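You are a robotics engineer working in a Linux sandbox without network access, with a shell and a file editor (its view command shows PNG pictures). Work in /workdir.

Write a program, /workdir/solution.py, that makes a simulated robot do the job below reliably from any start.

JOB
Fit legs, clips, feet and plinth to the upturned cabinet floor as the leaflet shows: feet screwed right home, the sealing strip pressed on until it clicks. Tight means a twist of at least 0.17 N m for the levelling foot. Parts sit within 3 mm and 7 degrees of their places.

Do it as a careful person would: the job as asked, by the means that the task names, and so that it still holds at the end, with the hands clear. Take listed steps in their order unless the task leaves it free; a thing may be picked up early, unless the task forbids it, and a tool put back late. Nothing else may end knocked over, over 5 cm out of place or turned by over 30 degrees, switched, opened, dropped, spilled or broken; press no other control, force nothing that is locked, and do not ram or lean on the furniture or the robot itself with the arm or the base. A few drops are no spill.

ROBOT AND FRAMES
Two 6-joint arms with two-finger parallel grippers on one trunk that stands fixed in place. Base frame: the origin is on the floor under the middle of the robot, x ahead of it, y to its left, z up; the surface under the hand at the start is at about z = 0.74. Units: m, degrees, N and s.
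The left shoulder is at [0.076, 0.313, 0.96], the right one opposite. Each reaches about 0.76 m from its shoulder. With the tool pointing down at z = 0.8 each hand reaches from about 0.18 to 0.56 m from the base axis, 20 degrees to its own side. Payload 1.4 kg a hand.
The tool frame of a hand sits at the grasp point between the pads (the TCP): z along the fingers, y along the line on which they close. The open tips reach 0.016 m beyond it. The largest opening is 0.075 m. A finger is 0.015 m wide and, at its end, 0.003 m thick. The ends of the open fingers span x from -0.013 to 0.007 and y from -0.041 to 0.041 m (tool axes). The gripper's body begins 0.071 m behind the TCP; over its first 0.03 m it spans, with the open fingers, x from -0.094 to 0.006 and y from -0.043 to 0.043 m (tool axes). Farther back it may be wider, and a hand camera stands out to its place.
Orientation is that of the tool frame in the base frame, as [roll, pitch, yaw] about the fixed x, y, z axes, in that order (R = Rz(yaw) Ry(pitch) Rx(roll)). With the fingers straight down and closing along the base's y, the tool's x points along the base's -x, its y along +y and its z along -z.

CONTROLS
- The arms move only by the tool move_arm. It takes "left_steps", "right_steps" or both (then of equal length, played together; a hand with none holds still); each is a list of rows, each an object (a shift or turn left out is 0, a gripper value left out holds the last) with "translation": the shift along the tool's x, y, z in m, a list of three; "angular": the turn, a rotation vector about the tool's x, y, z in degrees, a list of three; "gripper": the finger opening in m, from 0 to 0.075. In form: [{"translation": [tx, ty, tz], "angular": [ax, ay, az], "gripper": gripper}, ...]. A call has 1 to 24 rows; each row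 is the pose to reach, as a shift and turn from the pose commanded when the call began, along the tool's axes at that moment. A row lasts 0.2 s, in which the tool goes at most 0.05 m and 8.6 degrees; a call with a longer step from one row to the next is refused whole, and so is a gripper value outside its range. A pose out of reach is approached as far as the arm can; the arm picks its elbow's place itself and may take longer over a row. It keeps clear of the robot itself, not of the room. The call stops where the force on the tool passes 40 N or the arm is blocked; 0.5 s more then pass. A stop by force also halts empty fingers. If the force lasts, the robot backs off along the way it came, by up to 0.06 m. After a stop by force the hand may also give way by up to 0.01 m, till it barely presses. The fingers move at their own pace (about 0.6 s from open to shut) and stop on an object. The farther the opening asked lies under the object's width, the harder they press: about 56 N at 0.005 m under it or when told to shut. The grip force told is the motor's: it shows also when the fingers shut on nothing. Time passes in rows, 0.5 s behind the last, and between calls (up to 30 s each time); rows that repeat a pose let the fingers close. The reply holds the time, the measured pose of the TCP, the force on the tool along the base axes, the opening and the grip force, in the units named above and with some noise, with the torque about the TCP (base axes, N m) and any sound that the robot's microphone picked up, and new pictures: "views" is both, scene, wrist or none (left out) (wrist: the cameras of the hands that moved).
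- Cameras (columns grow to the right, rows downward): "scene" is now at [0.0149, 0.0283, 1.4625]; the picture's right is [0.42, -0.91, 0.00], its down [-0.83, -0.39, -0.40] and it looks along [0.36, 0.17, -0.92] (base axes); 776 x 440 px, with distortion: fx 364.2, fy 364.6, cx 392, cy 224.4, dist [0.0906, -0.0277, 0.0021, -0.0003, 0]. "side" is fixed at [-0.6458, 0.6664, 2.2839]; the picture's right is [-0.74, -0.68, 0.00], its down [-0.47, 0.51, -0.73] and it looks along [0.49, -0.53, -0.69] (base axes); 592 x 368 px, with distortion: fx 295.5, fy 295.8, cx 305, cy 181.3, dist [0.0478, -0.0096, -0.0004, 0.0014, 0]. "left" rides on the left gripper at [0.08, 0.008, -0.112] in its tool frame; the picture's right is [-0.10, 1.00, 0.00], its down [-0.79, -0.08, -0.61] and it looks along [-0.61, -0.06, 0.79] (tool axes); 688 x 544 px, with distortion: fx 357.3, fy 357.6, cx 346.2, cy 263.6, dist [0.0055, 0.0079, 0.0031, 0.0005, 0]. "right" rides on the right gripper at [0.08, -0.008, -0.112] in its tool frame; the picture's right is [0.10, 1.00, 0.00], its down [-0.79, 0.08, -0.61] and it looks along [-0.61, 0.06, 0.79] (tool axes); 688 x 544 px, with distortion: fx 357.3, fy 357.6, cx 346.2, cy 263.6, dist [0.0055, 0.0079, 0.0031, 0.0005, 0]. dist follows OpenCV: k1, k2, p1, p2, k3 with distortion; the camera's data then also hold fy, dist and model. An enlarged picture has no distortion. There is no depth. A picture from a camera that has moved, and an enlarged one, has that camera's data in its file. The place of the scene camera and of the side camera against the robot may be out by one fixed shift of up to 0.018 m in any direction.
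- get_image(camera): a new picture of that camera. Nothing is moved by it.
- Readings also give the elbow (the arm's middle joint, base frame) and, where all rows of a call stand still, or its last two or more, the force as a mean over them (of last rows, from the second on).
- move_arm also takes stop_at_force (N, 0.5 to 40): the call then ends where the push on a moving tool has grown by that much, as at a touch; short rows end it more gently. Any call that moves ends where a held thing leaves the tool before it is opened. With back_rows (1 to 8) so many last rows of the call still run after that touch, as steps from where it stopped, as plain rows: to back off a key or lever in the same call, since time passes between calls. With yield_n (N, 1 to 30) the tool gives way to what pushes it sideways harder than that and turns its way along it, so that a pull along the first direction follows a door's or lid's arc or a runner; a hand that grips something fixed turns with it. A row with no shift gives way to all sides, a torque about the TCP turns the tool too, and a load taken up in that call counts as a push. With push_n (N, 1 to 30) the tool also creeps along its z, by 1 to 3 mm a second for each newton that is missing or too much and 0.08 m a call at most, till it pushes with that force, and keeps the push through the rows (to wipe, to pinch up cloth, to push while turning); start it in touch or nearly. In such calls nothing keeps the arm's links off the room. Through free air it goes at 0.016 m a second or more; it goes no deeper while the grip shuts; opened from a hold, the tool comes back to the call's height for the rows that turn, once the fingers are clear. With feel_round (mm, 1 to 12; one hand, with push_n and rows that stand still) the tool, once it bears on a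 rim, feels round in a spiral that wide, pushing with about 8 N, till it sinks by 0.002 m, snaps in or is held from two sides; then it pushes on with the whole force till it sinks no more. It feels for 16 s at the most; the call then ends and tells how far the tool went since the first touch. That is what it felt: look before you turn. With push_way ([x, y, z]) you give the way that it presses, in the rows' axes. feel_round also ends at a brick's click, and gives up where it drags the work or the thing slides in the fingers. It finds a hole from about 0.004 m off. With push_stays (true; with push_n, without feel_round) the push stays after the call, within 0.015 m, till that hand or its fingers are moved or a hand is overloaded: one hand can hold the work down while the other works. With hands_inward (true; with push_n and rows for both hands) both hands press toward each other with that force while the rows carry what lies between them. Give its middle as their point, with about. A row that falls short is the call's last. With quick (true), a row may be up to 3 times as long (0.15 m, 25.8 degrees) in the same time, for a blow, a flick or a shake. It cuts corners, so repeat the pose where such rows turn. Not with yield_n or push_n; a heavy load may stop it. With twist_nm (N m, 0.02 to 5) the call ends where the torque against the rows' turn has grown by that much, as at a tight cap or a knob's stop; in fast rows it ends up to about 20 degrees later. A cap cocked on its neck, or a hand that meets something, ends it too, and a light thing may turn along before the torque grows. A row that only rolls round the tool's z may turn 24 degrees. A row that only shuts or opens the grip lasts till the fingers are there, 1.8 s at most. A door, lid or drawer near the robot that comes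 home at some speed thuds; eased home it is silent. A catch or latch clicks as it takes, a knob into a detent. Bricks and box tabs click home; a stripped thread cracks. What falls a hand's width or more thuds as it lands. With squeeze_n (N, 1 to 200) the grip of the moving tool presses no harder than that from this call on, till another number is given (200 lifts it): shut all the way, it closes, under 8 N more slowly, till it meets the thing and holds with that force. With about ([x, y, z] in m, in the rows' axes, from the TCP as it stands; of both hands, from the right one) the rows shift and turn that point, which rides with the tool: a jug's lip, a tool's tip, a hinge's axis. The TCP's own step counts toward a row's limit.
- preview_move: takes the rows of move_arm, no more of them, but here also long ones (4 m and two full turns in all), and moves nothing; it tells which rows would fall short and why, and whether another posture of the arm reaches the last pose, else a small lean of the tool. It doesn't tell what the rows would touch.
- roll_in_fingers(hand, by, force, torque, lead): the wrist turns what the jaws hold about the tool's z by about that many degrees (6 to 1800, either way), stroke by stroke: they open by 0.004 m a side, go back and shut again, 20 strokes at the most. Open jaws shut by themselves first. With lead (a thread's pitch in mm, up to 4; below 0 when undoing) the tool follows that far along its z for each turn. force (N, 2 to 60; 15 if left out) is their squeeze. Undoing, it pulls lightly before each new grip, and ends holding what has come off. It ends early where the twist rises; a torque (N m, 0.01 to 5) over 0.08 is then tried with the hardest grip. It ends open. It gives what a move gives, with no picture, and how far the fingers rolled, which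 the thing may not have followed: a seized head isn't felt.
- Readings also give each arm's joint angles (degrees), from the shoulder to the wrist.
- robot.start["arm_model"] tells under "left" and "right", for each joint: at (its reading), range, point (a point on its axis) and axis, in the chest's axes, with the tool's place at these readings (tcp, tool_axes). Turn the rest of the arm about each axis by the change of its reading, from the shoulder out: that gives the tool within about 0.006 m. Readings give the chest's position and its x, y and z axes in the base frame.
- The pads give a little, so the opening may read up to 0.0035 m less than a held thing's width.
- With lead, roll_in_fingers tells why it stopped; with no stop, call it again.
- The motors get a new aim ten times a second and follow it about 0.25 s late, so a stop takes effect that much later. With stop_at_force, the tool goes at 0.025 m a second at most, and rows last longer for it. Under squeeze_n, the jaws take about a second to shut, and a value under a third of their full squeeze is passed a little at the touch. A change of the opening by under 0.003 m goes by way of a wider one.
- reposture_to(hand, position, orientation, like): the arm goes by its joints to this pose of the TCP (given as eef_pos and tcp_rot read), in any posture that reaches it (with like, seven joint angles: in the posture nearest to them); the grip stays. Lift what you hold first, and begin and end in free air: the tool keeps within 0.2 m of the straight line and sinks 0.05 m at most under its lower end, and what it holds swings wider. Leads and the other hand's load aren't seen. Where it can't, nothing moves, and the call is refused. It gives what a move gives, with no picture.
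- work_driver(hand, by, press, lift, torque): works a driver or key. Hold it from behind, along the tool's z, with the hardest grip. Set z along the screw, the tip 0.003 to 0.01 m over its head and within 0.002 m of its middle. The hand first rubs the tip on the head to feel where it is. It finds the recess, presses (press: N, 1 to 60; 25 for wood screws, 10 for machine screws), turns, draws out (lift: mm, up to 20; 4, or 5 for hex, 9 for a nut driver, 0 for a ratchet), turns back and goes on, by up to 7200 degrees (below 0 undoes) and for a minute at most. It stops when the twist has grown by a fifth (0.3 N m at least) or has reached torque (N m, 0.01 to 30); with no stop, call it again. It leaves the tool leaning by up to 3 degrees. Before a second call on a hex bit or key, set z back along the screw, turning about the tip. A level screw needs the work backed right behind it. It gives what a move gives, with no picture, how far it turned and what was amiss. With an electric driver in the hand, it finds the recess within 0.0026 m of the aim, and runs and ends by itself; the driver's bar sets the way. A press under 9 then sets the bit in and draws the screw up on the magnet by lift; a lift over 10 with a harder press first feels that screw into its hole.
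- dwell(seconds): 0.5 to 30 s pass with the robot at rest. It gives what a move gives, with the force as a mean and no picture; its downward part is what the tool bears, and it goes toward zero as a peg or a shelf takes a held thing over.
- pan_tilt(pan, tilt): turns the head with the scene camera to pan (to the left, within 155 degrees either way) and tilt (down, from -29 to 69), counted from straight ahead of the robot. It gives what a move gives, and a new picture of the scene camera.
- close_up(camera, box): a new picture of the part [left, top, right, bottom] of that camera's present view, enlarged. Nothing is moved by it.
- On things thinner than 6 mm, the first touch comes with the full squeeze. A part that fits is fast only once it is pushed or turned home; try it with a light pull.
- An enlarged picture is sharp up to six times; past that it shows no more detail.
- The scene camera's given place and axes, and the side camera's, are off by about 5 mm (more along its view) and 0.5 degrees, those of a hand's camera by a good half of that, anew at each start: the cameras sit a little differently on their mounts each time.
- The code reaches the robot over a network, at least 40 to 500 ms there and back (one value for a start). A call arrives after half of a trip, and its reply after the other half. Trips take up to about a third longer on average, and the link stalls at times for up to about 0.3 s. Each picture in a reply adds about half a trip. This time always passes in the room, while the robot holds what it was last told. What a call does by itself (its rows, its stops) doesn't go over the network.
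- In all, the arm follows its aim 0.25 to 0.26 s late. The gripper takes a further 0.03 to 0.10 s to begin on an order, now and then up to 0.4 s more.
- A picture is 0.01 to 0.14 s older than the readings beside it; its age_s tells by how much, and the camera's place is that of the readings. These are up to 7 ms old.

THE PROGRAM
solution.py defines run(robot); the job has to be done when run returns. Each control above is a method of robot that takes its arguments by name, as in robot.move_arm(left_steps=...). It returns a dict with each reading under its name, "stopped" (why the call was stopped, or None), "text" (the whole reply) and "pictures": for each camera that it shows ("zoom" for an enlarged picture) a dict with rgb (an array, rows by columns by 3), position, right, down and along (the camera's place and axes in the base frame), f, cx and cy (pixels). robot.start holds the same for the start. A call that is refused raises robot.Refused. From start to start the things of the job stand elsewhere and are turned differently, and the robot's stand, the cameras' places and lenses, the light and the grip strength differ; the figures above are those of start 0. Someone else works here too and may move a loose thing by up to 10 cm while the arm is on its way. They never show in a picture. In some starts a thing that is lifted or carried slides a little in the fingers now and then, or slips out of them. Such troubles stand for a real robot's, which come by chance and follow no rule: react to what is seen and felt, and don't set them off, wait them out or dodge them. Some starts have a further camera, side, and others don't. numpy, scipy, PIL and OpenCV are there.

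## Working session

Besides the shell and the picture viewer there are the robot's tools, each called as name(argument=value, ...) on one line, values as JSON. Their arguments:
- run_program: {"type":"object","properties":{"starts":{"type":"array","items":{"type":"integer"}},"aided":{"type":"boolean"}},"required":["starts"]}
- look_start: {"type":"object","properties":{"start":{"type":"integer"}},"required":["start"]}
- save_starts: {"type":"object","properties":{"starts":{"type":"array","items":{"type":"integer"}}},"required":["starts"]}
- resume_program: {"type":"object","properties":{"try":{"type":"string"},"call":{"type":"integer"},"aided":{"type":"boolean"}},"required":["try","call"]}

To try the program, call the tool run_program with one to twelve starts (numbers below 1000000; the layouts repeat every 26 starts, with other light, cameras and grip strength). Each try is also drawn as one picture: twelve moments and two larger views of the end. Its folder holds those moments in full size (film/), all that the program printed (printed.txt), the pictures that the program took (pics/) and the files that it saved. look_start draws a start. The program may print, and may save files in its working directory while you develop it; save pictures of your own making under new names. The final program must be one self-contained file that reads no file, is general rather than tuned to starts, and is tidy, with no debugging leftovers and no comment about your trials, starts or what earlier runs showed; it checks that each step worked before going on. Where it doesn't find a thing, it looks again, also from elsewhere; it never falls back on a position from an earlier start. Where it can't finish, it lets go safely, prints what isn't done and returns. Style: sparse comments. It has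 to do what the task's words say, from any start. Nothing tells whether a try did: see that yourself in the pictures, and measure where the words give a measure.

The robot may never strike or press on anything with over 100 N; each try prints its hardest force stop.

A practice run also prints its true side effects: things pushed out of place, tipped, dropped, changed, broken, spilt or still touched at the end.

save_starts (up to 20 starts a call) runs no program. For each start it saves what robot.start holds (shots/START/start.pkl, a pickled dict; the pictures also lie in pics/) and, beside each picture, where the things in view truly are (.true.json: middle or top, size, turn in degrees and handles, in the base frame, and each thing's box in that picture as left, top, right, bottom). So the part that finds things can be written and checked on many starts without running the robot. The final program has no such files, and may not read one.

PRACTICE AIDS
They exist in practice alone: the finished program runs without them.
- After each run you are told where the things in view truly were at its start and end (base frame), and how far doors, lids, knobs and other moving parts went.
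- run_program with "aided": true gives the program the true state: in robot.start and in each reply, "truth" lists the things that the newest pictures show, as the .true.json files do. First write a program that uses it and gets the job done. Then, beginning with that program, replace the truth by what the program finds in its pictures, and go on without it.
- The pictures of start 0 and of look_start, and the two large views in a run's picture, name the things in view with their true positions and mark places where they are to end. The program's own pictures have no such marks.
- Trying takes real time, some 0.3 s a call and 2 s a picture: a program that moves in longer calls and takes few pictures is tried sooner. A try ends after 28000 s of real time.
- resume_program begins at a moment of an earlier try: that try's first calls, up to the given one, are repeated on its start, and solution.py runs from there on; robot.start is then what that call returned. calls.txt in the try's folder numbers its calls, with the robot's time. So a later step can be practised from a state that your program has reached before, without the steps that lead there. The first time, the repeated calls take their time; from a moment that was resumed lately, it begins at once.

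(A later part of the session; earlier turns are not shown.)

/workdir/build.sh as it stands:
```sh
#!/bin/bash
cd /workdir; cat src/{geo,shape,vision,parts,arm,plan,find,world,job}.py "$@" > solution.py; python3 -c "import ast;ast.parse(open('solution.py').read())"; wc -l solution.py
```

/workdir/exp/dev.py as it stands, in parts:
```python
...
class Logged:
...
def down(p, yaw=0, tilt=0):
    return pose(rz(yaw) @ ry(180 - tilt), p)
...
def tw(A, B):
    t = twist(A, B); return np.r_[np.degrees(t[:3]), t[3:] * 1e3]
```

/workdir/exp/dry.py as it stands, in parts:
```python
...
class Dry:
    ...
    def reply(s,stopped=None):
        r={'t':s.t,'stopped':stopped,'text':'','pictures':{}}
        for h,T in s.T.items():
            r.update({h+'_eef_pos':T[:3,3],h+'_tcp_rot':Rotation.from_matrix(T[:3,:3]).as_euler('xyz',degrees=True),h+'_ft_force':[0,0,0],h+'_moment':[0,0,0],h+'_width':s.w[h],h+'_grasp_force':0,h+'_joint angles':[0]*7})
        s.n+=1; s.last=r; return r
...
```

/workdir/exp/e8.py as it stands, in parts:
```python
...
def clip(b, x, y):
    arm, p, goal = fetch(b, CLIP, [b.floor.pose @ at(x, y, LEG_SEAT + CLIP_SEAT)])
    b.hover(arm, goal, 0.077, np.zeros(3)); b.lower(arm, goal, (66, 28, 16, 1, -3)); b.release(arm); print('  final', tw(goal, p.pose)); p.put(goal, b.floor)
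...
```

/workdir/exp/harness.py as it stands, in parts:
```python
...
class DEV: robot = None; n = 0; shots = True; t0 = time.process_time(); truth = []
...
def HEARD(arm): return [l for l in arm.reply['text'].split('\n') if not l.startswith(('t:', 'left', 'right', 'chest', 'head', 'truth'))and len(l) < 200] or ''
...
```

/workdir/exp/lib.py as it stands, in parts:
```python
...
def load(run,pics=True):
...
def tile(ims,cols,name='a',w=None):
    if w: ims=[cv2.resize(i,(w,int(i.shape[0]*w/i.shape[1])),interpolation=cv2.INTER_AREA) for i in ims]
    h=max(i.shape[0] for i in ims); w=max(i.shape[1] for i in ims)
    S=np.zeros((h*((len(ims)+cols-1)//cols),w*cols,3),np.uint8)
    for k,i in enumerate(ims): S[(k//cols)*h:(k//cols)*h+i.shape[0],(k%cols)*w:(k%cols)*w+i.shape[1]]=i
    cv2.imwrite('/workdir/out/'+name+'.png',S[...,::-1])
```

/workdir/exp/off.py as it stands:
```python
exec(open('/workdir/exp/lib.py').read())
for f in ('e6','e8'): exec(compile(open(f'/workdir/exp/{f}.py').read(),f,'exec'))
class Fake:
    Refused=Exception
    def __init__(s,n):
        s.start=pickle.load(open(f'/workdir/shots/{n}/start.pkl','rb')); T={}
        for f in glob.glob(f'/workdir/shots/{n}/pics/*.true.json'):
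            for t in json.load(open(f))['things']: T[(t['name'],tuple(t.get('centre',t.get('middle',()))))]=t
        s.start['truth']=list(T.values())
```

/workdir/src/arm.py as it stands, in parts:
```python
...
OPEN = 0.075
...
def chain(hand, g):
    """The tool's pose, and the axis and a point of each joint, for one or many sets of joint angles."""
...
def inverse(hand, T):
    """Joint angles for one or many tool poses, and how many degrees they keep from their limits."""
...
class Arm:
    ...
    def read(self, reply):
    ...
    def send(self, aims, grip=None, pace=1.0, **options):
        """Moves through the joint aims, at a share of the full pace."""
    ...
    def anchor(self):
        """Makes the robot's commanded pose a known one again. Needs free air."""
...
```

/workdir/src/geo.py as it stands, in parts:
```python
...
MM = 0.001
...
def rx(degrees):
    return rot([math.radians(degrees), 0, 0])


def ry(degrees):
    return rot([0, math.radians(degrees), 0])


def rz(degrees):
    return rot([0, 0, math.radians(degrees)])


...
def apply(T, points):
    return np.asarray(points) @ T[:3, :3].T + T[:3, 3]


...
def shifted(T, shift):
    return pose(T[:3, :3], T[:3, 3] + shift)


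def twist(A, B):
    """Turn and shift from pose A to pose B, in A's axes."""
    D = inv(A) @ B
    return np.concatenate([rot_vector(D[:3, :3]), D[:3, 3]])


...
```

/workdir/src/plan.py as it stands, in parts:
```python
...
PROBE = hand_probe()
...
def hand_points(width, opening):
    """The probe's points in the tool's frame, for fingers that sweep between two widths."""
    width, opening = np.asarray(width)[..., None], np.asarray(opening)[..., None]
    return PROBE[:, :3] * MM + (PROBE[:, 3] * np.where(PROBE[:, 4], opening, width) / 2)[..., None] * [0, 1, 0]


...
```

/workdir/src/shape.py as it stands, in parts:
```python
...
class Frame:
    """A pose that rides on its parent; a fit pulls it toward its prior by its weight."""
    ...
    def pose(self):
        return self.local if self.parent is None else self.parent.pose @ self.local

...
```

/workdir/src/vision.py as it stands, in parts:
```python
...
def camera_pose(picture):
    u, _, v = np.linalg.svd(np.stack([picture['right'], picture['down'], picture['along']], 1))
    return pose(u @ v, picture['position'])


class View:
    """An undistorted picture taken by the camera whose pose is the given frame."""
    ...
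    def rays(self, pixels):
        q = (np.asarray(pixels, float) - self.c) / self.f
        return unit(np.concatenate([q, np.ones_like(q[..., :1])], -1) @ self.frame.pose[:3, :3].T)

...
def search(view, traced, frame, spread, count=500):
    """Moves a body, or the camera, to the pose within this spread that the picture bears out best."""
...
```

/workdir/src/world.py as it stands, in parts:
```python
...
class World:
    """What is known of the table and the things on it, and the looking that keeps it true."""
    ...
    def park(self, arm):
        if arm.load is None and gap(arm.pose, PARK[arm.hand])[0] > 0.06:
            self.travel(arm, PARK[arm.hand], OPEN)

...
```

```bash
cd /workdir && cat exp/t1.py exp/t3.py; cat exp/e9.py | head -40; ls runs/013_start21; grep -h -i "short\|reach" runs/01[34]*/out.txt | cut -c1-200 | head -30
```

```text
exec(open('/workdir/exp/off.py').read())
b=Bench(Fake(7)); p=[p for p in b.parts if p.t['tilt']>170][0]; orient(p,rx(180),spreads(2,3)); G=b.grasps[FOOT]
print(len(G.poses),(G.widths<0.04).sum()); arm=b.arms['left']; P=p.pose@G.poses; n=G.widths<0.04
print(arm.roughly(P[n])[1].max()); ter=b.terrain(p); print(ter.room(carried(P[n],hand_points(G.widths[n],G.widths[n]+PLAY_ROOM)),NEED).max() if n.any() else 0, p.pose)
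for s in (6,25):
    b=Bench(Fake(s)); p=[p for p in b.parts if p.shape is PLINTH][0]; orient(p,rx(-90),spreads(1,3)); arm=b.arms['left']; ter=b.terrain(p); print(p.pose[:3].round(3).tolist())
    top=1 if s==6 else -1
    for x,e,flip in itertools.product((0,),(30,40,50,60),(0,180)):
        edge = apply(p.pose, np.array([x, 0, 50 + 50 * top]) * MM); way = unit(-top * p.pose[:3, 2] * [1, 1, 0]); r = math.radians(e)
        z = way * math.cos(r) - UP * math.sin(r); y = way * math.sin(r) + UP * math.cos(r)
        low = np.array([*edge[:2], TABLE_Z + 0.0045]) + way * (0.0075 / math.tan(r))
        T=pose(np.stack([np.cross(y, z), y, z], 1) @ rz(flip), low - 0.0147 * z + 0.019 * y); m=PROBE[:,2]<0
        pts=apply(T, hand_points(0.038, 0.038)); bad=(pts[:,2]-ter.height(pts)-NEED)
        print(s,e,flip,np.degrees(arm.roughly(T)[0]),ter.room(pts[m],NEED[m]),bad[m].min(),PROBE[m][bad[m].argmin()])
exec(open('/workdir/exp/off.py').read())
def V(n,c):
    p=pickle.load(open(f'/workdir/shots/{n}/start.pkl','rb'))['pictures'][c]; return View(p,Frame(camera_pose(p)))
def tri(obs):
    A=np.zeros((3,3)); b=np.zeros(3)
    for v,px in obs:
        d=v.rays(np.array(px,float)); M=np.eye(3)-np.outer(d,d); A+=M; b+=M@v.frame.pose[:3,3]
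    x=np.linalg.solve(A,b); return x*1e3,[np.round(v.project(x)[0]-px,1).tolist() for v,px in obs]
def box(v,im,x,y,z,s,col=(255,0,0),T=np.eye(4)):
    c=apply(T,np.array(list(itertools.product(x,y,z)))*MM)
    for i,j in itertools.combinations(range(8),2):
        if i^j in (1,2,4):
            p=(v.project(np.linspace(c[i],c[j],30))[0]+.5)*s-.5
            for q in p: cv2.circle(im,(int(round(q[0])),int(round(q[1]))),1,col,-1)
def big(v,s,g=.6): return cv2.resize((255*(v.rgb/255.)**g).astype(np.uint8),None,fx=s,fy=s,interpolation=cv2.INTER_CUBIC)
if __name__=='__main__':
    P=eval(sys.argv[1]); ims=[]
    for n,c,s,crop in ((3,'side',3,(400,0,1500,1104)),(11,'scene',1.6,None)):
        v=V(n,c); im=big(v,s); box(v,im,*P,s); ims.append(im if crop is None else im[500:1104,300:1300])
    tile(ims,1)
REST_POSTURE = np.radians([0, -48, 70, 82, 0, 0])
def _run(robot):
    robot = Logged(robot); b = Bench(robot); x0, y0 = b.floor.pose[:2, 3]
    b.fixed = [Frame(np.eye(4), None, block_shape(UNKNOWN, ((x0/MM + 175, x0/MM + 380), (y0/MM - 310, y0/MM + 255), (740, 1010)), ((-150, 150), (-420, 420), (740, 895))))]
    for a in b.arms.values(): a.anchor(); print(a.send([REST_POSTURE] * 2)); a.goal = a.sent
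    r = robot.pan_tilt(pan=heading([x0, y0]) * 0.6, tilt=62); p = r['pictures']['scene']; v = View(p, Frame(camera_pose(p)))
    px = v.project(np.array([[x0 + a, y0 + c, z] for a in (-0.25, 0.3) for c in (-0.6, 0.62) for z in (0.74, 0.8)]))[0]
    lo, hi = np.maximum(px.min(0), 0), np.minimum(px.max(0), v.size - 1); print(v.f, lo, hi)
    size = v.size * max((hi - lo) / 1.9 / v.size)
    for k in itertools.product((0, 1), (0, 1)):
        a = np.clip(lo + np.array(k) * (hi - lo - size), 0, v.size - size - 1); robot.close_up(camera='scene', box=[int(t) for t in (*a, *(a + size))])
    grid = np.array([[x0 + a, y0 + c, 0.775] for a in np.arange(-0.22, 0.25, 0.04) for c in np.arange(-0.5, 0.58, 0.04)])
    ter = b.terrain(); sol = Solids([p for p in b.parts if p.shape is PLINTH and p.t['tilt'] < 20] + b.fixed); eye = v.frame.pose[:3, 3]
    hidden = sol.cast(eye, unit(grid - eye))[0] < np.linalg.norm(grid - eye, axis=1) - 0.01
    worth = (1 + 4 * hidden) * (ter.height(grid) < 0.85) * 1.0; mid = (abs(grid[:, 1] - y0) < 0.15) & (abs(grid[:, 0] - x0) < 0.15)
    for h in ('right', 'left'):
        a = b.arms[h]; own = (grid[:, 1] - y0) * SIDE[h] < -0.1
        for k in range(3):
            w = mid * 1.0 if k == 0 else worth * own
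            t = time.time(); T, seen = viewpoint(a, grid, w, 0.36, ter, sol); print(h, k, time.time() - t, (w @ seen) / w.sum())
            if k: worth = worth * np.where(seen, 0.1, 1)
            b.travel(a, T, views='wrist'); b.look(a, [], 'cal')
        a.send([REST_POSTURE]); a.goal = a.sent
    b.arms['left'].send([REST_POSTURE] * 2)
    for x, yaw, tilt in itertools.product((0.17, 0.19, 0.21, 0.24), (0, 90), (0,)) if abs(x0 - 0.346) < 0.01 and abs(y0 - 0.151) < 0.01 else ():
        a = b.arms['left']; a.send([a.solve(down([x, 0.1, 1.0], yaw - 45))] * 2); T0 = chain('left', a.sent)[0]; rows = []
        for z in np.linspace(1.0, 0.8, 11):
            st = twist(T0, down([x, 0.1, z], yaw)); rows.append({'translation': st[3:].tolist(), 'angular': np.degrees(st[:3]).tolist()})
        print(x, yaw, robot.preview_move(left_steps=rows)['text'][:600])
def run(robot):
    import contextlib
    with open('out.txt', 'w') as f, contextlib.redirect_stdout(f):
        try: _run(robot)
        except Exception: traceback.print_exc(file=f)
calls.txt
d001_cal.jpg
d002_cal.jpg
d003_cal.jpg
d004_cal.jpg
d005_cal.jpg
d006_pre.jpg
d007_held.jpg
d008_near.jpg
d009_after.jpg
d010_pre.jpg
d011_held.jpg
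d012_near.jpg
d013_after.jpg
d014_pre.jpg
d015_held.jpg
d016_near.jpg
d017_after.jpg
film
film.png
log.pkl
out.txt
pics
printed.txt
solution.py
 reach None [ 0.03  0.14  0.48  0.82 -0.49 -0.16] [ 0.7 -0.5  1.3] []
0.17 0 left hand would fall short: row 8, 9, 10, 11 (row 8: the arm would meet the robot's body; short by 0.015 m and 0.0 degrees; no clear posture reaches the last pose from here)
0.17 90 left hand would fall short: row 1, 2, 3, 4, 5, 6, 7, 8, 9, 10, 11 (row 1: joint 6 at its end (1 is at the shoulder); short by 0.008 m and 25.0 degrees; no clear posture reaches the last pose f
0.19 0 every row is in reach
0.19 90 left hand would fall short: row 1, 2, 3, 4, 5, 6, 7, 8, 9, 10, 11 (row 1: joint 6 at its end (1 is at the shoulder); short by 0.006 m and 20.0 degrees; no clear posture reaches the last pose f
0.21 0 every row is in reach
0.21 90 left hand would fall short: row 1, 2, 3, 4, 5, 6, 7, 8, 9, 10, 11 (row 1: joint 6 at its end (1 is at the shoulder); short by 0.005 m and 17.0 degrees; no clear posture reaches the last pose f
0.24 0 every row is in reach
0.24 90 left hand would fall short: row 1, 2, 3, 4, 5, 6, 7, 8, 9, 10, 11 (row 1: joint 6 at its end (1 is at the shoulder); short by 0.003 m and 12.0 degrees; no clear posture reaches the last pose f
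```

look_start(start=24)

```text
t: 0.0
left_eef_pos: [0.2195, 0.5011, 1.014]
left_tcp_rot: [179.5, 0.0, -179.5]
left_ft_force: [0.3, -1.3, 0.7]
left_moment: [-0.02, 0.02, 0.02]
left_width: 0.0751
left_grasp_force: 0.1
left_joint angles: [-44.5, 3.1, 0.0, 93.7, 82.8, 90.4, -44.0]
left_elbow: [0.0851, 0.3239, 1.2239]
right_eef_pos: [0.2719, -0.0429, 0.9616]
right_tcp_rot: [179.9, 0.6, -179.6]
right_ft_force: [0.2, -0.6, -0.4]
right_moment: [-0.01, -0.03, -0.04]
right_width: 0.0751
right_grasp_force: 0.0
right_joint angles: [45.4, 19.7, 0.0, 85.5, 74.3, 90.3, 44.9]
right_elbow: [0.1357, -0.2219, 1.2089]
chest position: [-0.0, 0.0, 0.96]
chest axes: [[1.0, -0.0002, 0.0], [0.0002, 1.0, 0.0], [0.0, 0.0, 1.0]]
head pan, tilt: [28.5, 67.9]
pictures: runs/016_start24/pics/000_scene.png, runs/016_start24/pics/000_right.png, runs/016_start24/pics/000_left.png, runs/016_start24/pics/000_side.png
```

```bash
cd /workdir && python3 - <<'EOF'
import cv2,numpy as np
a=cv2.imread('runs/016_start24/pics/000_scene.png'); import glob
b=cv2.imread('runs/014_start24/film.png'); print(b.shape); print(sorted(glob.glob('runs/014_start24/film/*')))
s=cv2.imread('shots/24/pics/000_side.png'); print(glob.glob('shots/24/pics/*.png'))
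s=cv2.resize(s[130:330,150:450],None,fx=3.4,fy=3.4,interpolation=cv2.INTER_CUBIC)
s=(255*(s/255.)**.6).astype(np.uint8)
cv2.imwrite('out/a.png',s)
EOF
```

```text
(1000, 1280, 3)
['runs/014_start24/film/00_0s.png', 'runs/014_start24/film/01_5s.png', 'runs/014_start24/film/02_5s.png', 'runs/014_start24/film/03_10s.png', 'runs/014_start24/film/04_16s.png', 'runs/014_start24/film/05_22s.png', 'runs/014_start24/film/06_22s.png', 'runs/014_start24/film/07_28s.png', 'runs/014_start24/film/08_36s.png', 'runs/014_start24/film/09_45s.png', 'runs/014_start24/film/10_45s.png', 'runs/014_start24/film/11_48s.png']
['shots/24/pics/000_scene.png', 'shots/24/pics/000_left.png', 'shots/24/pics/000_right.png', 'shots/24/pics/000_side.png']
```

View /workdir/out/a.png

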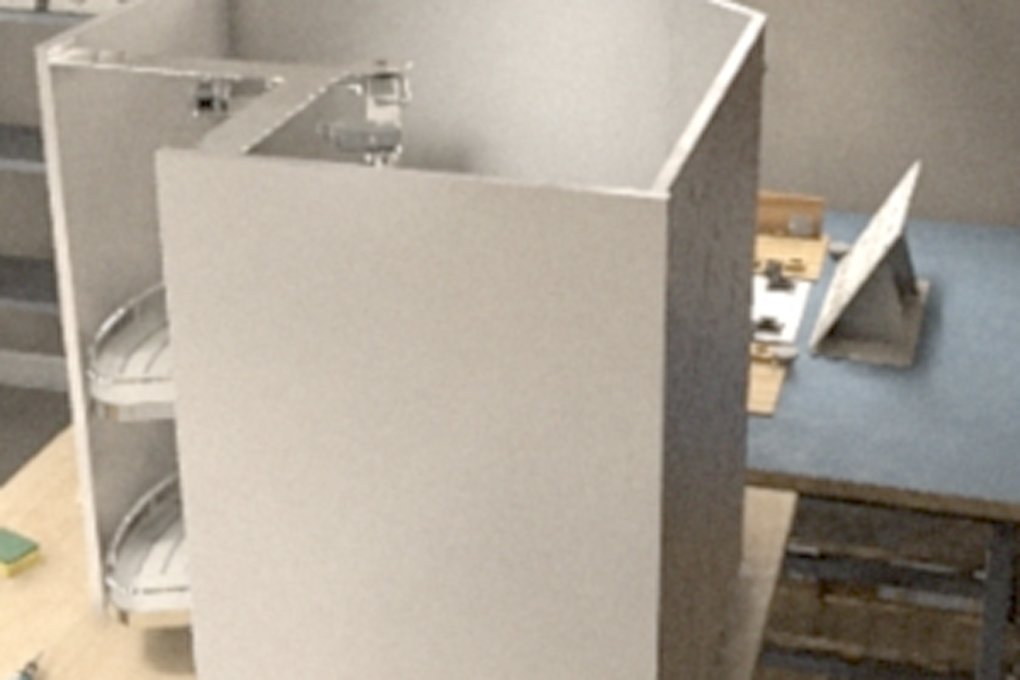

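View /workdir/runs/014_start24/film.png

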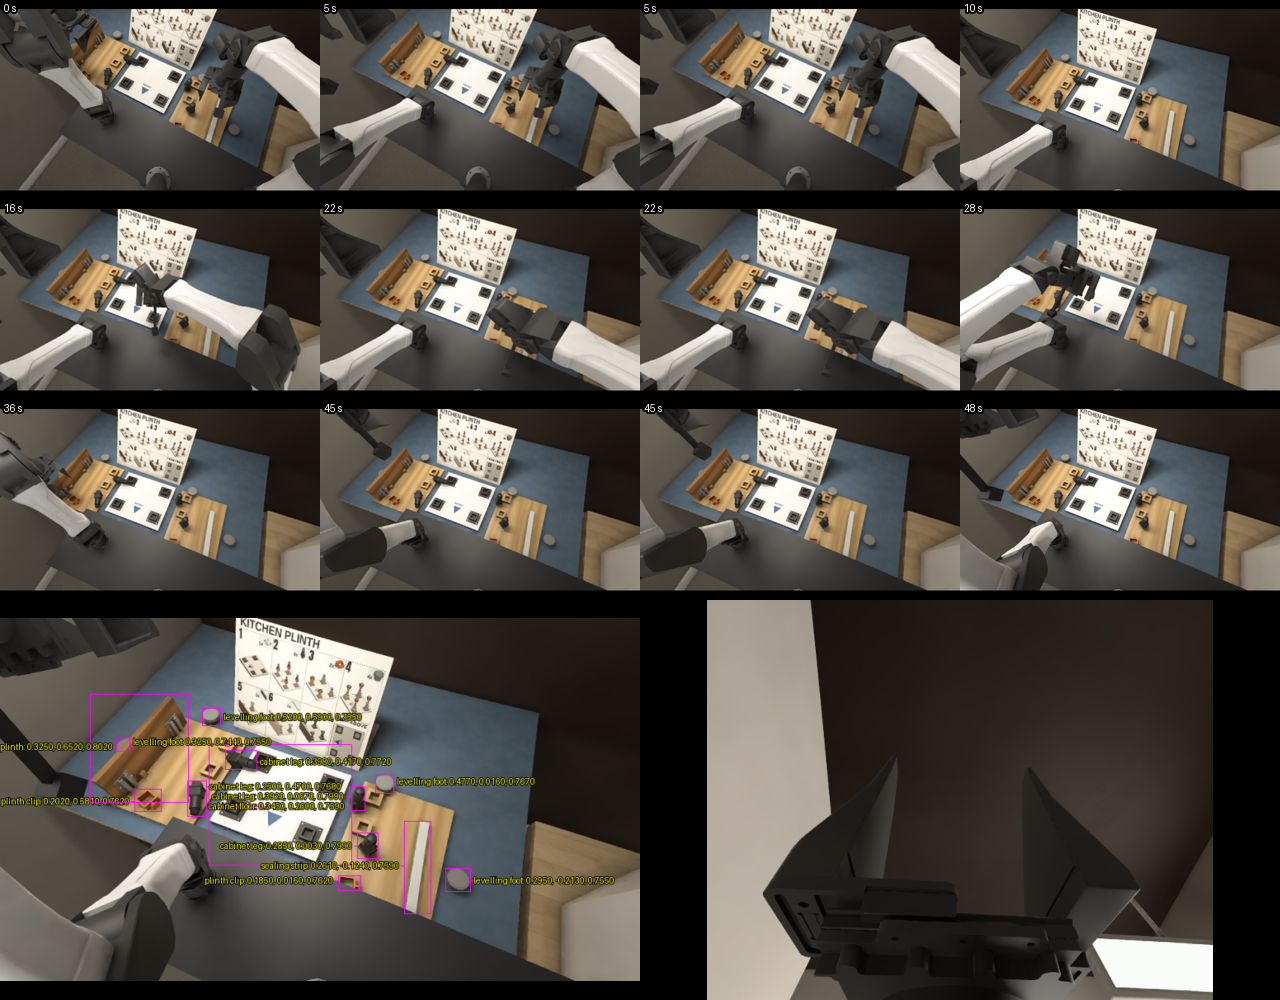

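```bash
cd /workdir && cat > exp/e10.py <<'EOF'
import re
def run(robot):
    import contextlib
    robot = DEV.robot = Logged(robot)
    with open('out.txt', 'w') as f, contextlib.redirect_stdout(f):
        try:
            w = World(robot); a = w.arms['left']; out = []
            for b in w.arms.values(): b.anchor()
            w.park(w.arms['right'])
            a.send([inverse('left', down([0.3, 0.12, 0.95], -30))[0]] * 2)
            T0 = chain('left', a.sent)[0]
            for yaw, lean, side in itertools.product((-120, -90, -60, -30, 0, 30, 60), (-20, 0, 20), (0, 30, -30)):
                R = ry(lean) @ rx(side) @ rz(yaw) @ ry(180)
                Ts = [pose(R, [x, 0.1, 0.765]) for x in np.arange(0.31, 0.13, -0.008)]
                Ts = [T for T in Ts if inverse('left', T)[1] > 1]
                if len(Ts) < 12 or (side and lean): continue
                rows = [dict(translation=twist(T0, T)[3:].tolist(), angular=np.degrees(twist(T0, T)[:3]).tolist()) for T in Ts]
                t = robot.preview_move(left_steps=rows)['text']; m = re.search(r'row (\d+): ([^;]*); short by ([\d.]+)', t)
                print(yaw, lean, side, 'x %.3f' % Ts[int(m[1]) - 1 if m else -1][0, 3], m and (m[2], m[3]))
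                out.append((Ts, t))
            pickle.dump(out, open('prev.pkl', 'wb'))
            a.send([inverse('left', down([0.205, 0.1, 0.93], 0))[0]] * 2)
            for z in np.arange(0.9, 0.75, -0.01):
                T = down([0.205, 0.1, z], 0); a.send([inverse('left', T)[0]] * 2, **({'views': 'both'} if abs(z - 0.78) < 0.002 or abs(z - 0.84) < 0.002 else {})); print('%.2f' % z, tw(T, chain('left', a.g)[0]), a.force, HEARD(a))
        except Exception: traceback.print_exc(file=f); print(a.reply['text'])
EOF
./build.sh exp/dev.py exp/harness.py exp/e10.py
```

```text
2428 solution.py
```

run_program(starts=[11], aided=true)

```text
start 11: the program ran to its end; ended at 37 s after 55 calls; force stops 0; side effects: none; picture: runs/017_start11/film.png
truly, at the start (base frame, m): cabinet floor middle [0.545, 0.21, 0.759], turned -90.0 degrees; cabinet leg middle [0.636, 0.447, 0.801], turned -87.0 degrees; plinth clip middle [0.341, 0.436, 0.757], turned -2.0 degrees; cabinet leg middle [0.579, -0.074, 0.799], turned -100.0 degrees; plinth clip middle [0.388, -0.119, 0.762], turned 55.0 degrees; cabinet leg middle [0.457, 0.399, 0.799], turned 108.0 degrees; cabinet leg middle [0.457, -0.043, 0.799], turned -87.0 degrees; plinth middle [0.512, 0.608, 0.802], turned -177.0 degrees; levelling foot middle [0.321, 0.018, 0.761], turned -41.0 degrees; levelling foot middle [0.403, 0.533, 0.767], turned -160.0 degrees; levelling foot middle [0.584, -0.245, 0.755], turned -167.0 degrees; sealing strip middle [0.52, -0.186, 0.759], turned 7.0 degrees; parts board middle [0.51, -0.102, 0.755], turned -83.0 degrees; parts board middle [0.517, 0.526, 0.756], turned -87.0 degrees
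truly, at the end (base frame, m): cabinet floor middle [0.545, 0.21, 0.759], turned -90.0 degrees; cabinet leg middle [0.636, 0.447, 0.801], turned -87.0 degrees; cabinet leg middle [0.579, -0.074, 0.799], turned -100.0 degrees; plinth clip middle [0.388, -0.119, 0.762], turned 55.0 degrees; cabinet leg middle [0.457, -0.043, 0.799], turned -87.0 degrees; plinth middle [0.512, 0.608, 0.802], turned -177.0 degrees; levelling foot middle [0.321, 0.018, 0.761], turned -41.0 degrees; levelling foot middle [0.584, -0.245, 0.755], turned -167.0 degrees; sealing strip middle [0.52, -0.186, 0.759], turned 7.0 degrees; parts board middle [0.51, -0.102, 0.755], turned -83.0 degrees
```

```bash
cd /workdir && cut -c1-150 runs/017_start11/out.txt; ls runs/017_start11/pics
```

```text
[2 2] travel right [ 0.27 -0.34  1.  ] 1 cut 0.0
-120 -20 0 x 0.278 ("the arm would meet the robot's body", '0.004')
-120 0 0 x 0.254 ("the arm would meet the robot's body", '0.01')
-120 0 30 x 0.254 ("the arm would meet the robot's body", '0.01')
-120 0 -30 x 0.254 ("the arm would meet the robot's body", '0.01')
-120 20 0 x 0.230 ("the arm would meet the robot's body", '0.011')
-90 -20 0 x 0.238 ("the arm would meet the robot's body", '0.008')
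-90 0 0 x 0.222 ("the arm would meet the robot's body", '0.005')
-90 0 30 x 0.222 ("the arm would meet the robot's body", '0.005')
-90 0 -30 x 0.222 ("the arm would meet the robot's body", '0.005')
-90 20 0 x 0.198 ("the arm would meet the robot's body", '0.008')
-60 -20 0 x 0.246 ("the arm would meet the robot's body", '0.004')
-60 0 0 x 0.214 ("the arm would meet the robot's body", '0.007')
-60 0 30 x 0.214 ("the arm would meet the robot's body", '0.007')
-60 0 -30 x 0.214 ("the arm would meet the robot's body", '0.007')
-60 20 0 x 0.190 ("the arm would meet the robot's body", '0.01')
-30 -20 0 x 0.278 ("the arm would meet the robot's body", '0.011')
-30 0 0 x 0.190 ("the arm would meet the robot's body", '0.01')
-30 0 30 x 0.190 ("the arm would meet the robot's body", '0.01')
-30 0 -30 x 0.246 ("the arm would meet the robot's body", '0.007')
-30 20 0 x 0.182 ("the arm would meet the robot's body", '0.003')
0 -20 0 x 0.294 ("the arm would meet the robot's body", '0.008')
0 0 0 x 0.166 ("the arm would meet the robot's body", '0.006')
0 0 30 x 0.246 ("the arm would meet the robot's body", '0.009')
0 0 -30 x 0.254 ("the arm would meet the robot's body", '0.006')
0 20 0 x 0.158 ("the arm would meet the robot's body", '0.003')
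30 -20 0 x 0.294 ("the arm would meet the robot's body", '0.003')
30 0 0 x 0.190 ("the arm would meet the robot's body", '0.01')
30 0 30 x 0.254 ("the arm would meet the robot's body", '0.006')
30 0 -30 x 0.190 ("the arm would meet the robot's body", '0.009')
30 20 0 x 0.182 ("the arm would meet the robot's body", '0.003')
60 -20 0 x 0.262 ("the arm would meet the robot's body", '0.006')
60 0 0 x 0.214 ("the arm would meet the robot's body", '0.006')
60 0 -30 x 0.214 ("the arm would meet the robot's body", '0.006')
60 20 0 x 0.190 ("the arm would meet the robot's body", '0.01')
0.90 [ 0.2  0.4  0.5  0.   3.1 -2.6] [ 0.3 -0.5 -0.2] 
0.89 [ 0.2  0.4  0.6  0.6  1.8 -2. ] [ 0.6  0.3 -0.4] 
0.88 [ 0.3  0.3  0.6  0.8  1.8 -2. ] [0.  0.9 0.6] 
0.87 [ 0.2  0.4  0.6  1.6  1.1 -0.9] [-0.1 -0.6  0.9] 
0.86 [ 0.2  0.4  0.6  0.8  0.1 -1.2] [-1.3  1.   0.9] 
0.85 [ 0.2  0.4  0.5  1.5  0.7 -1.4] [0.3 0.1 0.6] 
0.84 [ 0.3  0.4  0.5  1.4  0.5 -1.8] [-0.1 -0.8  0.4] 
0.83 [ 0.2  0.4  0.6  2.1  0.6 -2. ] [0.2 0.3 0.5] 
0.82 [ 0.2  0.4  0.5  3.2  1.  -2.1] [-0.5  0.9  1.1] 
0.81 [ 0.2  0.4  0.4  3.   1.1 -1.7] [ 0.1 -0.4  0.5] 
0.80 [ 0.2  0.4  0.5  3.3  0.4 -2.7] [ 0.3  0.3 -0.2] 
0.79 [ 0.2  0.4  0.5  3.6  0.9 -2.4] [-0.1 -0.1  0.7] 
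0.78 [ 0.3  0.3  0.4  3.7  1.3 -3. ] [ 0.9 -0.5  0.9] 
0.77 [ 0.2  0.4  0.3  2.7  1.1 -1.7] [-0.5  1.6  0.2] 
0.76 [ 0.2  0.4  0.4  2.6  0.1 -1.6] [ 0.2 -0.8  1.2] 
Traceback (most recent call last):
  File "solution.py", line 2427, in run
    T = down([0.205, 0.1, z], 0); a.send([inverse('left', T)[0]] * 2, **({'views': 'both'} if abs(z - 0.78) < 0.002 or abs(z - 0.84) < 0.002 else {}))
                                  ~~~~~~^^^^^^^^^^^^^^^^^^^^^^^^^^^^^^^^^^^^^^^^^^^^^^^^^^^^^^^^^^^^^^^^^^^^^^^^^^^^^^^^^^^^^^^^^^^^^^^^^^^^^^^^^^^^^^
  File "solution.py", line 911, in send
    raise Stopped(f"the {self.hand} arm stopped: {self.reply['stopped'] or 'out of reach'}")
<run_path>.Stopped: the left arm stopped: out of reach
t: 36.9
left_eef_pos: [0.2022, 0.1009, 0.7563]
left_tcp_rot: [-179.9, -0.5, 179.7]
left_ft_force: [0.1, 0.8, 1.0]
left_moment: [-0.02, 0.03, 0.01]
left_width: 0.075
left_grasp_force: 0.2
left_joint angles: [46.7, 23.9, 0.0, 134.2, 22.1, 89.6, 46.4]
left_elbow: [0.1472, 0.2081, 1.2009]
left hand out of reach, approached as far as the arm can: row 1 (row 1: the arm would meet the robot's body; short by 0.005 m and 0.0 degrees)
right_eef_pos: [0.2669, -0.3431, 1.0002]
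right_tcp_rot: [-179.6, 0.2, 170.1]
right_ft_force: [0.2, -0.5, 0.2]
right_moment: [0.02, -0.04, 0.0]
right_width: 0.075
right_grasp_force: 0.0
right_joint angles: [-11.2, -3.7, 0.0, 103.6, 79.9, 90.4, -1.3]
right_elbow: [0.0631, -0.3009, 1.2229]
left joints allow a turn about the tool's z of: [30.0, -30.0]
chest position: [-0.0, -0.0002, 0.96]
chest axes: [[1.0, 0.0, 0.0], [0.0, 1.0, 0.0], [0.0, 0.0, 1.0]]
head pan, tilt: [19.8, 50.3]
000_left.json
000_left.png
000_right.json
000_right.png
000_scene.json
000_scene.png
050_left.json
050_left.png
050_scene.json
050_scene.png
057_left.json
057_left.png
057_scene.json
057_scene.png
```

```bash
cd /workdir && cat > exp/t10.py <<'EOF'
exec(open('/workdir/exp/lib.py').read())
import re
out=pickle.load(open('runs/017_start11/prev.pkl','rb'))
def dist(p): return np.linalg.norm(np.clip(p,[-.15,-.42,.845],[.15,.42,.895])-p,axis=-1)
cam=PROBE[:,0]>15
rows=[]
for Ts,t in out:
    m=re.search(r'row (\d+): ([^;]*); short by ([\d.]+)',t); rows.append(shifted(Ts[int(m[1])-1],[float(m[3])-0.002,0,0]))
rows.append(down([0.205,0.1,0.754]))
for T in rows:
    g=inverse('left',T)[0]; _,_,P=chain('left',g); d=dist(apply(T,hand_points(OPEN,OPEN)[~cam]))
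    f=dist(np.linspace(P[2],P[3],30)); w=dist(np.linspace(P[3],P[4],10))
    print('hand %.0f'%(d.min()*1e3),PROBE[~cam][d.argmin(),:3],'fore %.0f at %d'%(f.min()*1e3,f.argmin()),'wrist %.0f'%(w.min()*1e3),np.degrees(g).round())
ims=[cv2.imread(f'runs/017_start11/pics/{n}.png')[...,::-1] for n in ('050_left','057_left','057_scene')]
tile([(255*(i/255.)**.6).astype(np.uint8) for i in ims],3,w=450)
EOF
python3 exp/t10.py
```

```text
hand 18 [ -73.6  -62.  -102. ] fore 102 at 29 wrist 56 [-59.  25. 137.   8. -17.  63.]
hand 11 [ -94.  -62. -102.] fore 142 at 29 wrist 97 [-53.  26. 128.  27.   0.  67.]
hand 20 [ -94.  -62. -102.] fore 123 at 29 wrist 90 [-60.  49. 100.  58. -14.  56.]
hand 11 [ -94.  -62. -102.] fore 124 at 29 wrist 96 [-40.  14. 150.  -4.  23.  76.]
hand 29 [ -94.  -62. -102.] fore 173 at 29 wrist 130 [-48.  33. 117.  44.  15.  74.]
hand 5 [ -94.  -62. -102.] fore 104 at 29 wrist 45 [-62.  23. 137.  11. -18.  29.]
hand 13 [ -94.  -62. -102.] fore 133 at 29 wrist 83 [-56.  25. 129.  26.   0.  34.]
hand 13 [ -12.4  -62.  -102. ] fore 107 at 29 wrist 75 [-63.  49. 101.  58. -13.  24.]
hand 9 [-50.8 -28.  -69. ] fore 118 at 29 wrist 83 [-43.  12. 152.  -6.  21.  43.]
hand 16 [-50.8 -28.  -69. ] fore 156 at 29 wrist 114 [-51.  33. 119.  41.  15.  41.]
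hand 10 [   8.  -62. -102.] fore 119 at 29 wrist 70 [-57.  22. 136.  11. -17.   4.]
hand 11 [   8.  -62. -102.] fore 143 at 29 wrist 98 [-53.  26. 127.  27.   0.   7.]
hand 12 [   8.  -62. -102.] fore 123 at 29 wrist 91 [-60.  49. 100.  58. -14.  -4.]
hand 11 [   8.  -62. -102.] fore 125 at 29 wrist 97 [-40.  14. 150.  -4.  23.  16.]
hand 15 [  6. -28. -69.] fore 164 at 29 wrist 127 [-48.  35. 117.  41.  15.  14.]
hand 66 [   8.  -62. -102.] fore 152 at 29 wrist 122 [-47.  24. 131.  11. -15. -15.]
hand 10 [   8.  -62. -102.] fore 140 at 29 wrist 93 [-52.  24. 131.  25.  -0. -22.]
hand 19 [   8.  -62. -102.] fore 124 at 29 wrist 86 [-60.  45. 105.  57. -15. -33.]
hand 63 [  6. -28. -69.] fore 154 at 29 wrist 141 [-31.  21. 142.   1.  25.  -4.]
hand 21 [  6. -28. -69.] fore 162 at 29 wrist 126 [-46.  35. 120.  39.  14. -14.]
hand 105 [  -8.    0. -160.] fore 164 at 29 wrist 141 [-42.  23. 132.  10. -13. -40.]
hand 12 [   8.  -62. -102.] fore 127 at 29 wrist 73 [-52.  19. 139.  22.  -0. -52.]
hand 91 [ 12.   18.7 -55. ] fore 182 at 25 wrist 148 [-50.  46.  99.  59. -19. -54.]
hand 96 [ 12.  -18.7 -55. ] fore 160 at 29 wrist 151 [-26.  24. 141.   1.  27. -29.]
hand 28 [  8. -45. -69.] fore 146 at 29 wrist 108 [-45.  31. 128.  35.  14. -44.]
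hand 74 [   8.   62. -102.] fore 155 at 29 wrist 130 [-40.  20. 138.   7. -13. -68.]
hand 10 [   8.   62. -102.] fore 140 at 29 wrist 93 [-45.  19. 140.  22.  -0. -75.]
hand 70 [  6.  28. -69.] fore 188 at 26 wrist 148 [-48.  42. 104.  57. -19. -82.]
hand 19 [   8.   62. -102.] fore 100 at 29 wrist 83 [-29.  19. 158. -12.  26. -63.]
hand 21 [  6.  28. -69.] fore 164 at 29 wrist 126 [-40.  31. 128.  37.  13. -68.]
hand 27 [   8.   62. -102.] fore 124 at 29 wrist 87 [ -44.   14.  148.    3.  -14. -102.]
hand 10 [   8.   62. -102.] fore 142 at 29 wrist 97 [ -42.   17.  142.   21.   -0. -102.]
hand 11 [   8.   62. -102.] fore 100 at 29 wrist 87 [-25.  22. 157. -13.  27. -88.]
hand 15 [  6.  28. -69.] fore 168 at 29 wrist 127 [-37.  29. 130.  37.  12. -95.]
hand 47 [   8.  -62. -102.] fore 140 at 29 wrist 102 [-47.  25. 134.  21.  -0. -47.]
```

View /workdir/out/a.png

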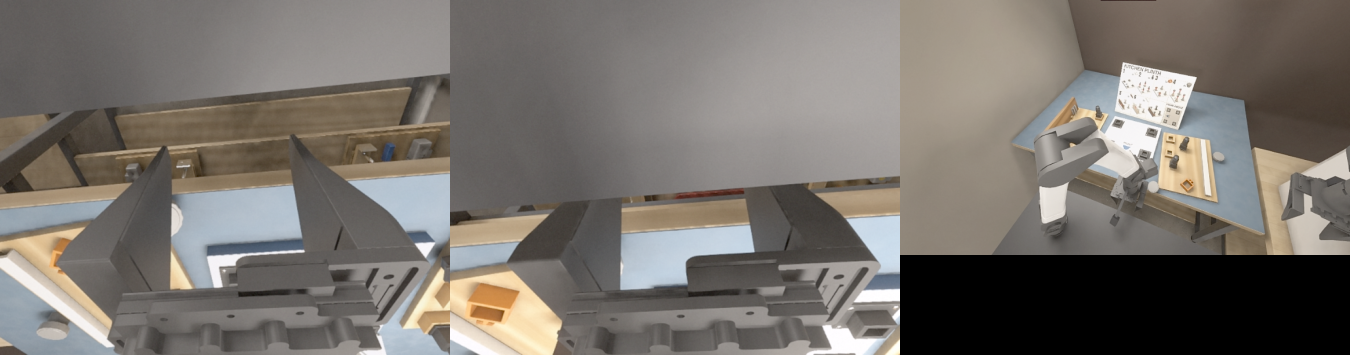

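```bash
cd /workdir && cat > exp/t11.py <<'EOF'
exec(open('/workdir/exp/lib.py').read())
import re
L=load('017_start11'); 
for e in L[1:]:
    p=e['pictures'].get('left')
    if p:
        v=View(p,Frame(camera_pose(p))); g=cv2.GaussianBlur(v.rgb.astype(np.float32),(0,0),1)
        for u in (60,200,360,640):
            col=g[:,u]; d=np.linalg.norm(col[2:]-col[:-2],axis=1); r=np.flatnonzero(d[20:]>25)[0]+22
            ray=v.rays(np.array([u,r])); eye=v.frame.pose[:3,3]; print(eye*1e3,u,r,[(z,round(float((eye+ray*(z-eye[2])/ray[2])[0]),3)) for z in (0.83,0.84,0.85,0.86,0.87)])
out=pickle.load(open('runs/017_start11/prev.pkl','rb')); rows=[]
for Ts,t in out:
    m=re.search(r'row (\d+): ([^;]*); short by ([\d.]+)',t); rows.append(shifted(Ts[int(m[1])-1],[float(m[3])-0.002,0,0]))
rows.append(down([0.205,0.1,0.754])); rows.append(down([0.17,0.1,0.874]))
def dense():
    P=[hand_points(OPEN,OPEN)]
    P+=[np.array(list(itertools.product(np.linspace(64,98,5),np.linspace(-22,22,5),np.linspace(-130,-96,5))))*MM, np.array(list(itertools.product(np.linspace(-94,8,12),(-62,62),np.linspace(-110,-90,4))))*MM]
    return np.concatenate(P)
P=dense(); best=[]
for X,Z in itertools.product(np.arange(.13,.175,.003),np.arange(.81,.9,.003)):
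    d=[]
    for T in rows:
        p=apply(T,P); q=p-[X,0,Z]; d.append((np.linalg.norm(np.maximum(q[:,[0,2]],0),axis=1)+np.minimum(q[:,[0,2]].max(1),0)).min())
    best.append((np.std(d),X,Z,np.mean(d),np.array(d)))
for b in sorted(best,key=lambda b:b[0])[:3]: print(np.array(b[:4])*1e3,(b[4]*1e3).round())
EOF
python3 exp/t11.py
```

```text
[122.8 110.  954.8] 60 176 [(0.83, 0.166), (0.84, 0.163), (0.85, 0.159), (0.86, 0.156), (0.87, 0.152)]
[122.8 110.  954.8] 200 174 [(0.83, 0.171), (0.84, 0.167), (0.85, 0.163), (0.86, 0.159), (0.87, 0.156)]
[122.8 110.  954.8] 360 145 [(0.83, 0.166), (0.84, 0.163), (0.85, 0.159), (0.86, 0.156), (0.87, 0.152)]
[122.8 110.  954.8] 640 117 [(0.83, 0.167), (0.84, 0.163), (0.85, 0.16), (0.86, 0.156), (0.87, 0.153)]
[120.4 110.9 895.9] 60 334 [(0.83, 0.187), (0.84, 0.177), (0.85, 0.167), (0.86, 0.157), (0.87, 0.147)]
[120.4 110.9 895.9] 200 478 [(0.83, 0.281), (0.84, 0.257), (0.85, 0.232), (0.86, 0.208), (0.87, 0.183)]
[120.4 110.9 895.9] 360 294 [(0.83, 0.181), (0.84, 0.172), (0.85, 0.162), (0.86, 0.153), (0.87, 0.144)]
[120.4 110.9 895.9] 640 272 [(0.83, 0.18), (0.84, 0.171), (0.85, 0.162), (0.86, 0.153), (0.87, 0.144)]
[  5.99 166.   864.    -7.93] [-18.  -5.  -5.   0.  16. -17.  -7.  -7.  -7.  -5. -18.  -7.  -7. -15.  -9. -11.  -6.  -9. -11. -12.  -3.  -8. -11.  -6. -18.  -6.  -6.  -4.  -9. -12.  -6.  -8.  -8.
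  -9. -14.  -2.]
[  5.99 169.   867.   -10.93] [-21.  -8.  -8.  -3.  13. -20. -10. -10. -10.  -8. -21. -10. -10. -18. -12. -14.  -9. -12. -14. -15.  -6. -11. -14.  -9. -21.  -9.  -9.  -7. -12. -15.  -9. -11. -11.
 -12. -17.  -5.]
[  5.99 172.   870.   -13.93] [-24. -11. -11.  -6.  10. -23. -13. -13. -13. -11. -24. -13. -13. -21. -15. -17. -12. -15. -17. -18.  -9. -14. -17. -12. -24. -12. -12. -10. -15. -18. -12. -14. -14.
 -15. -20.  -8.]
```

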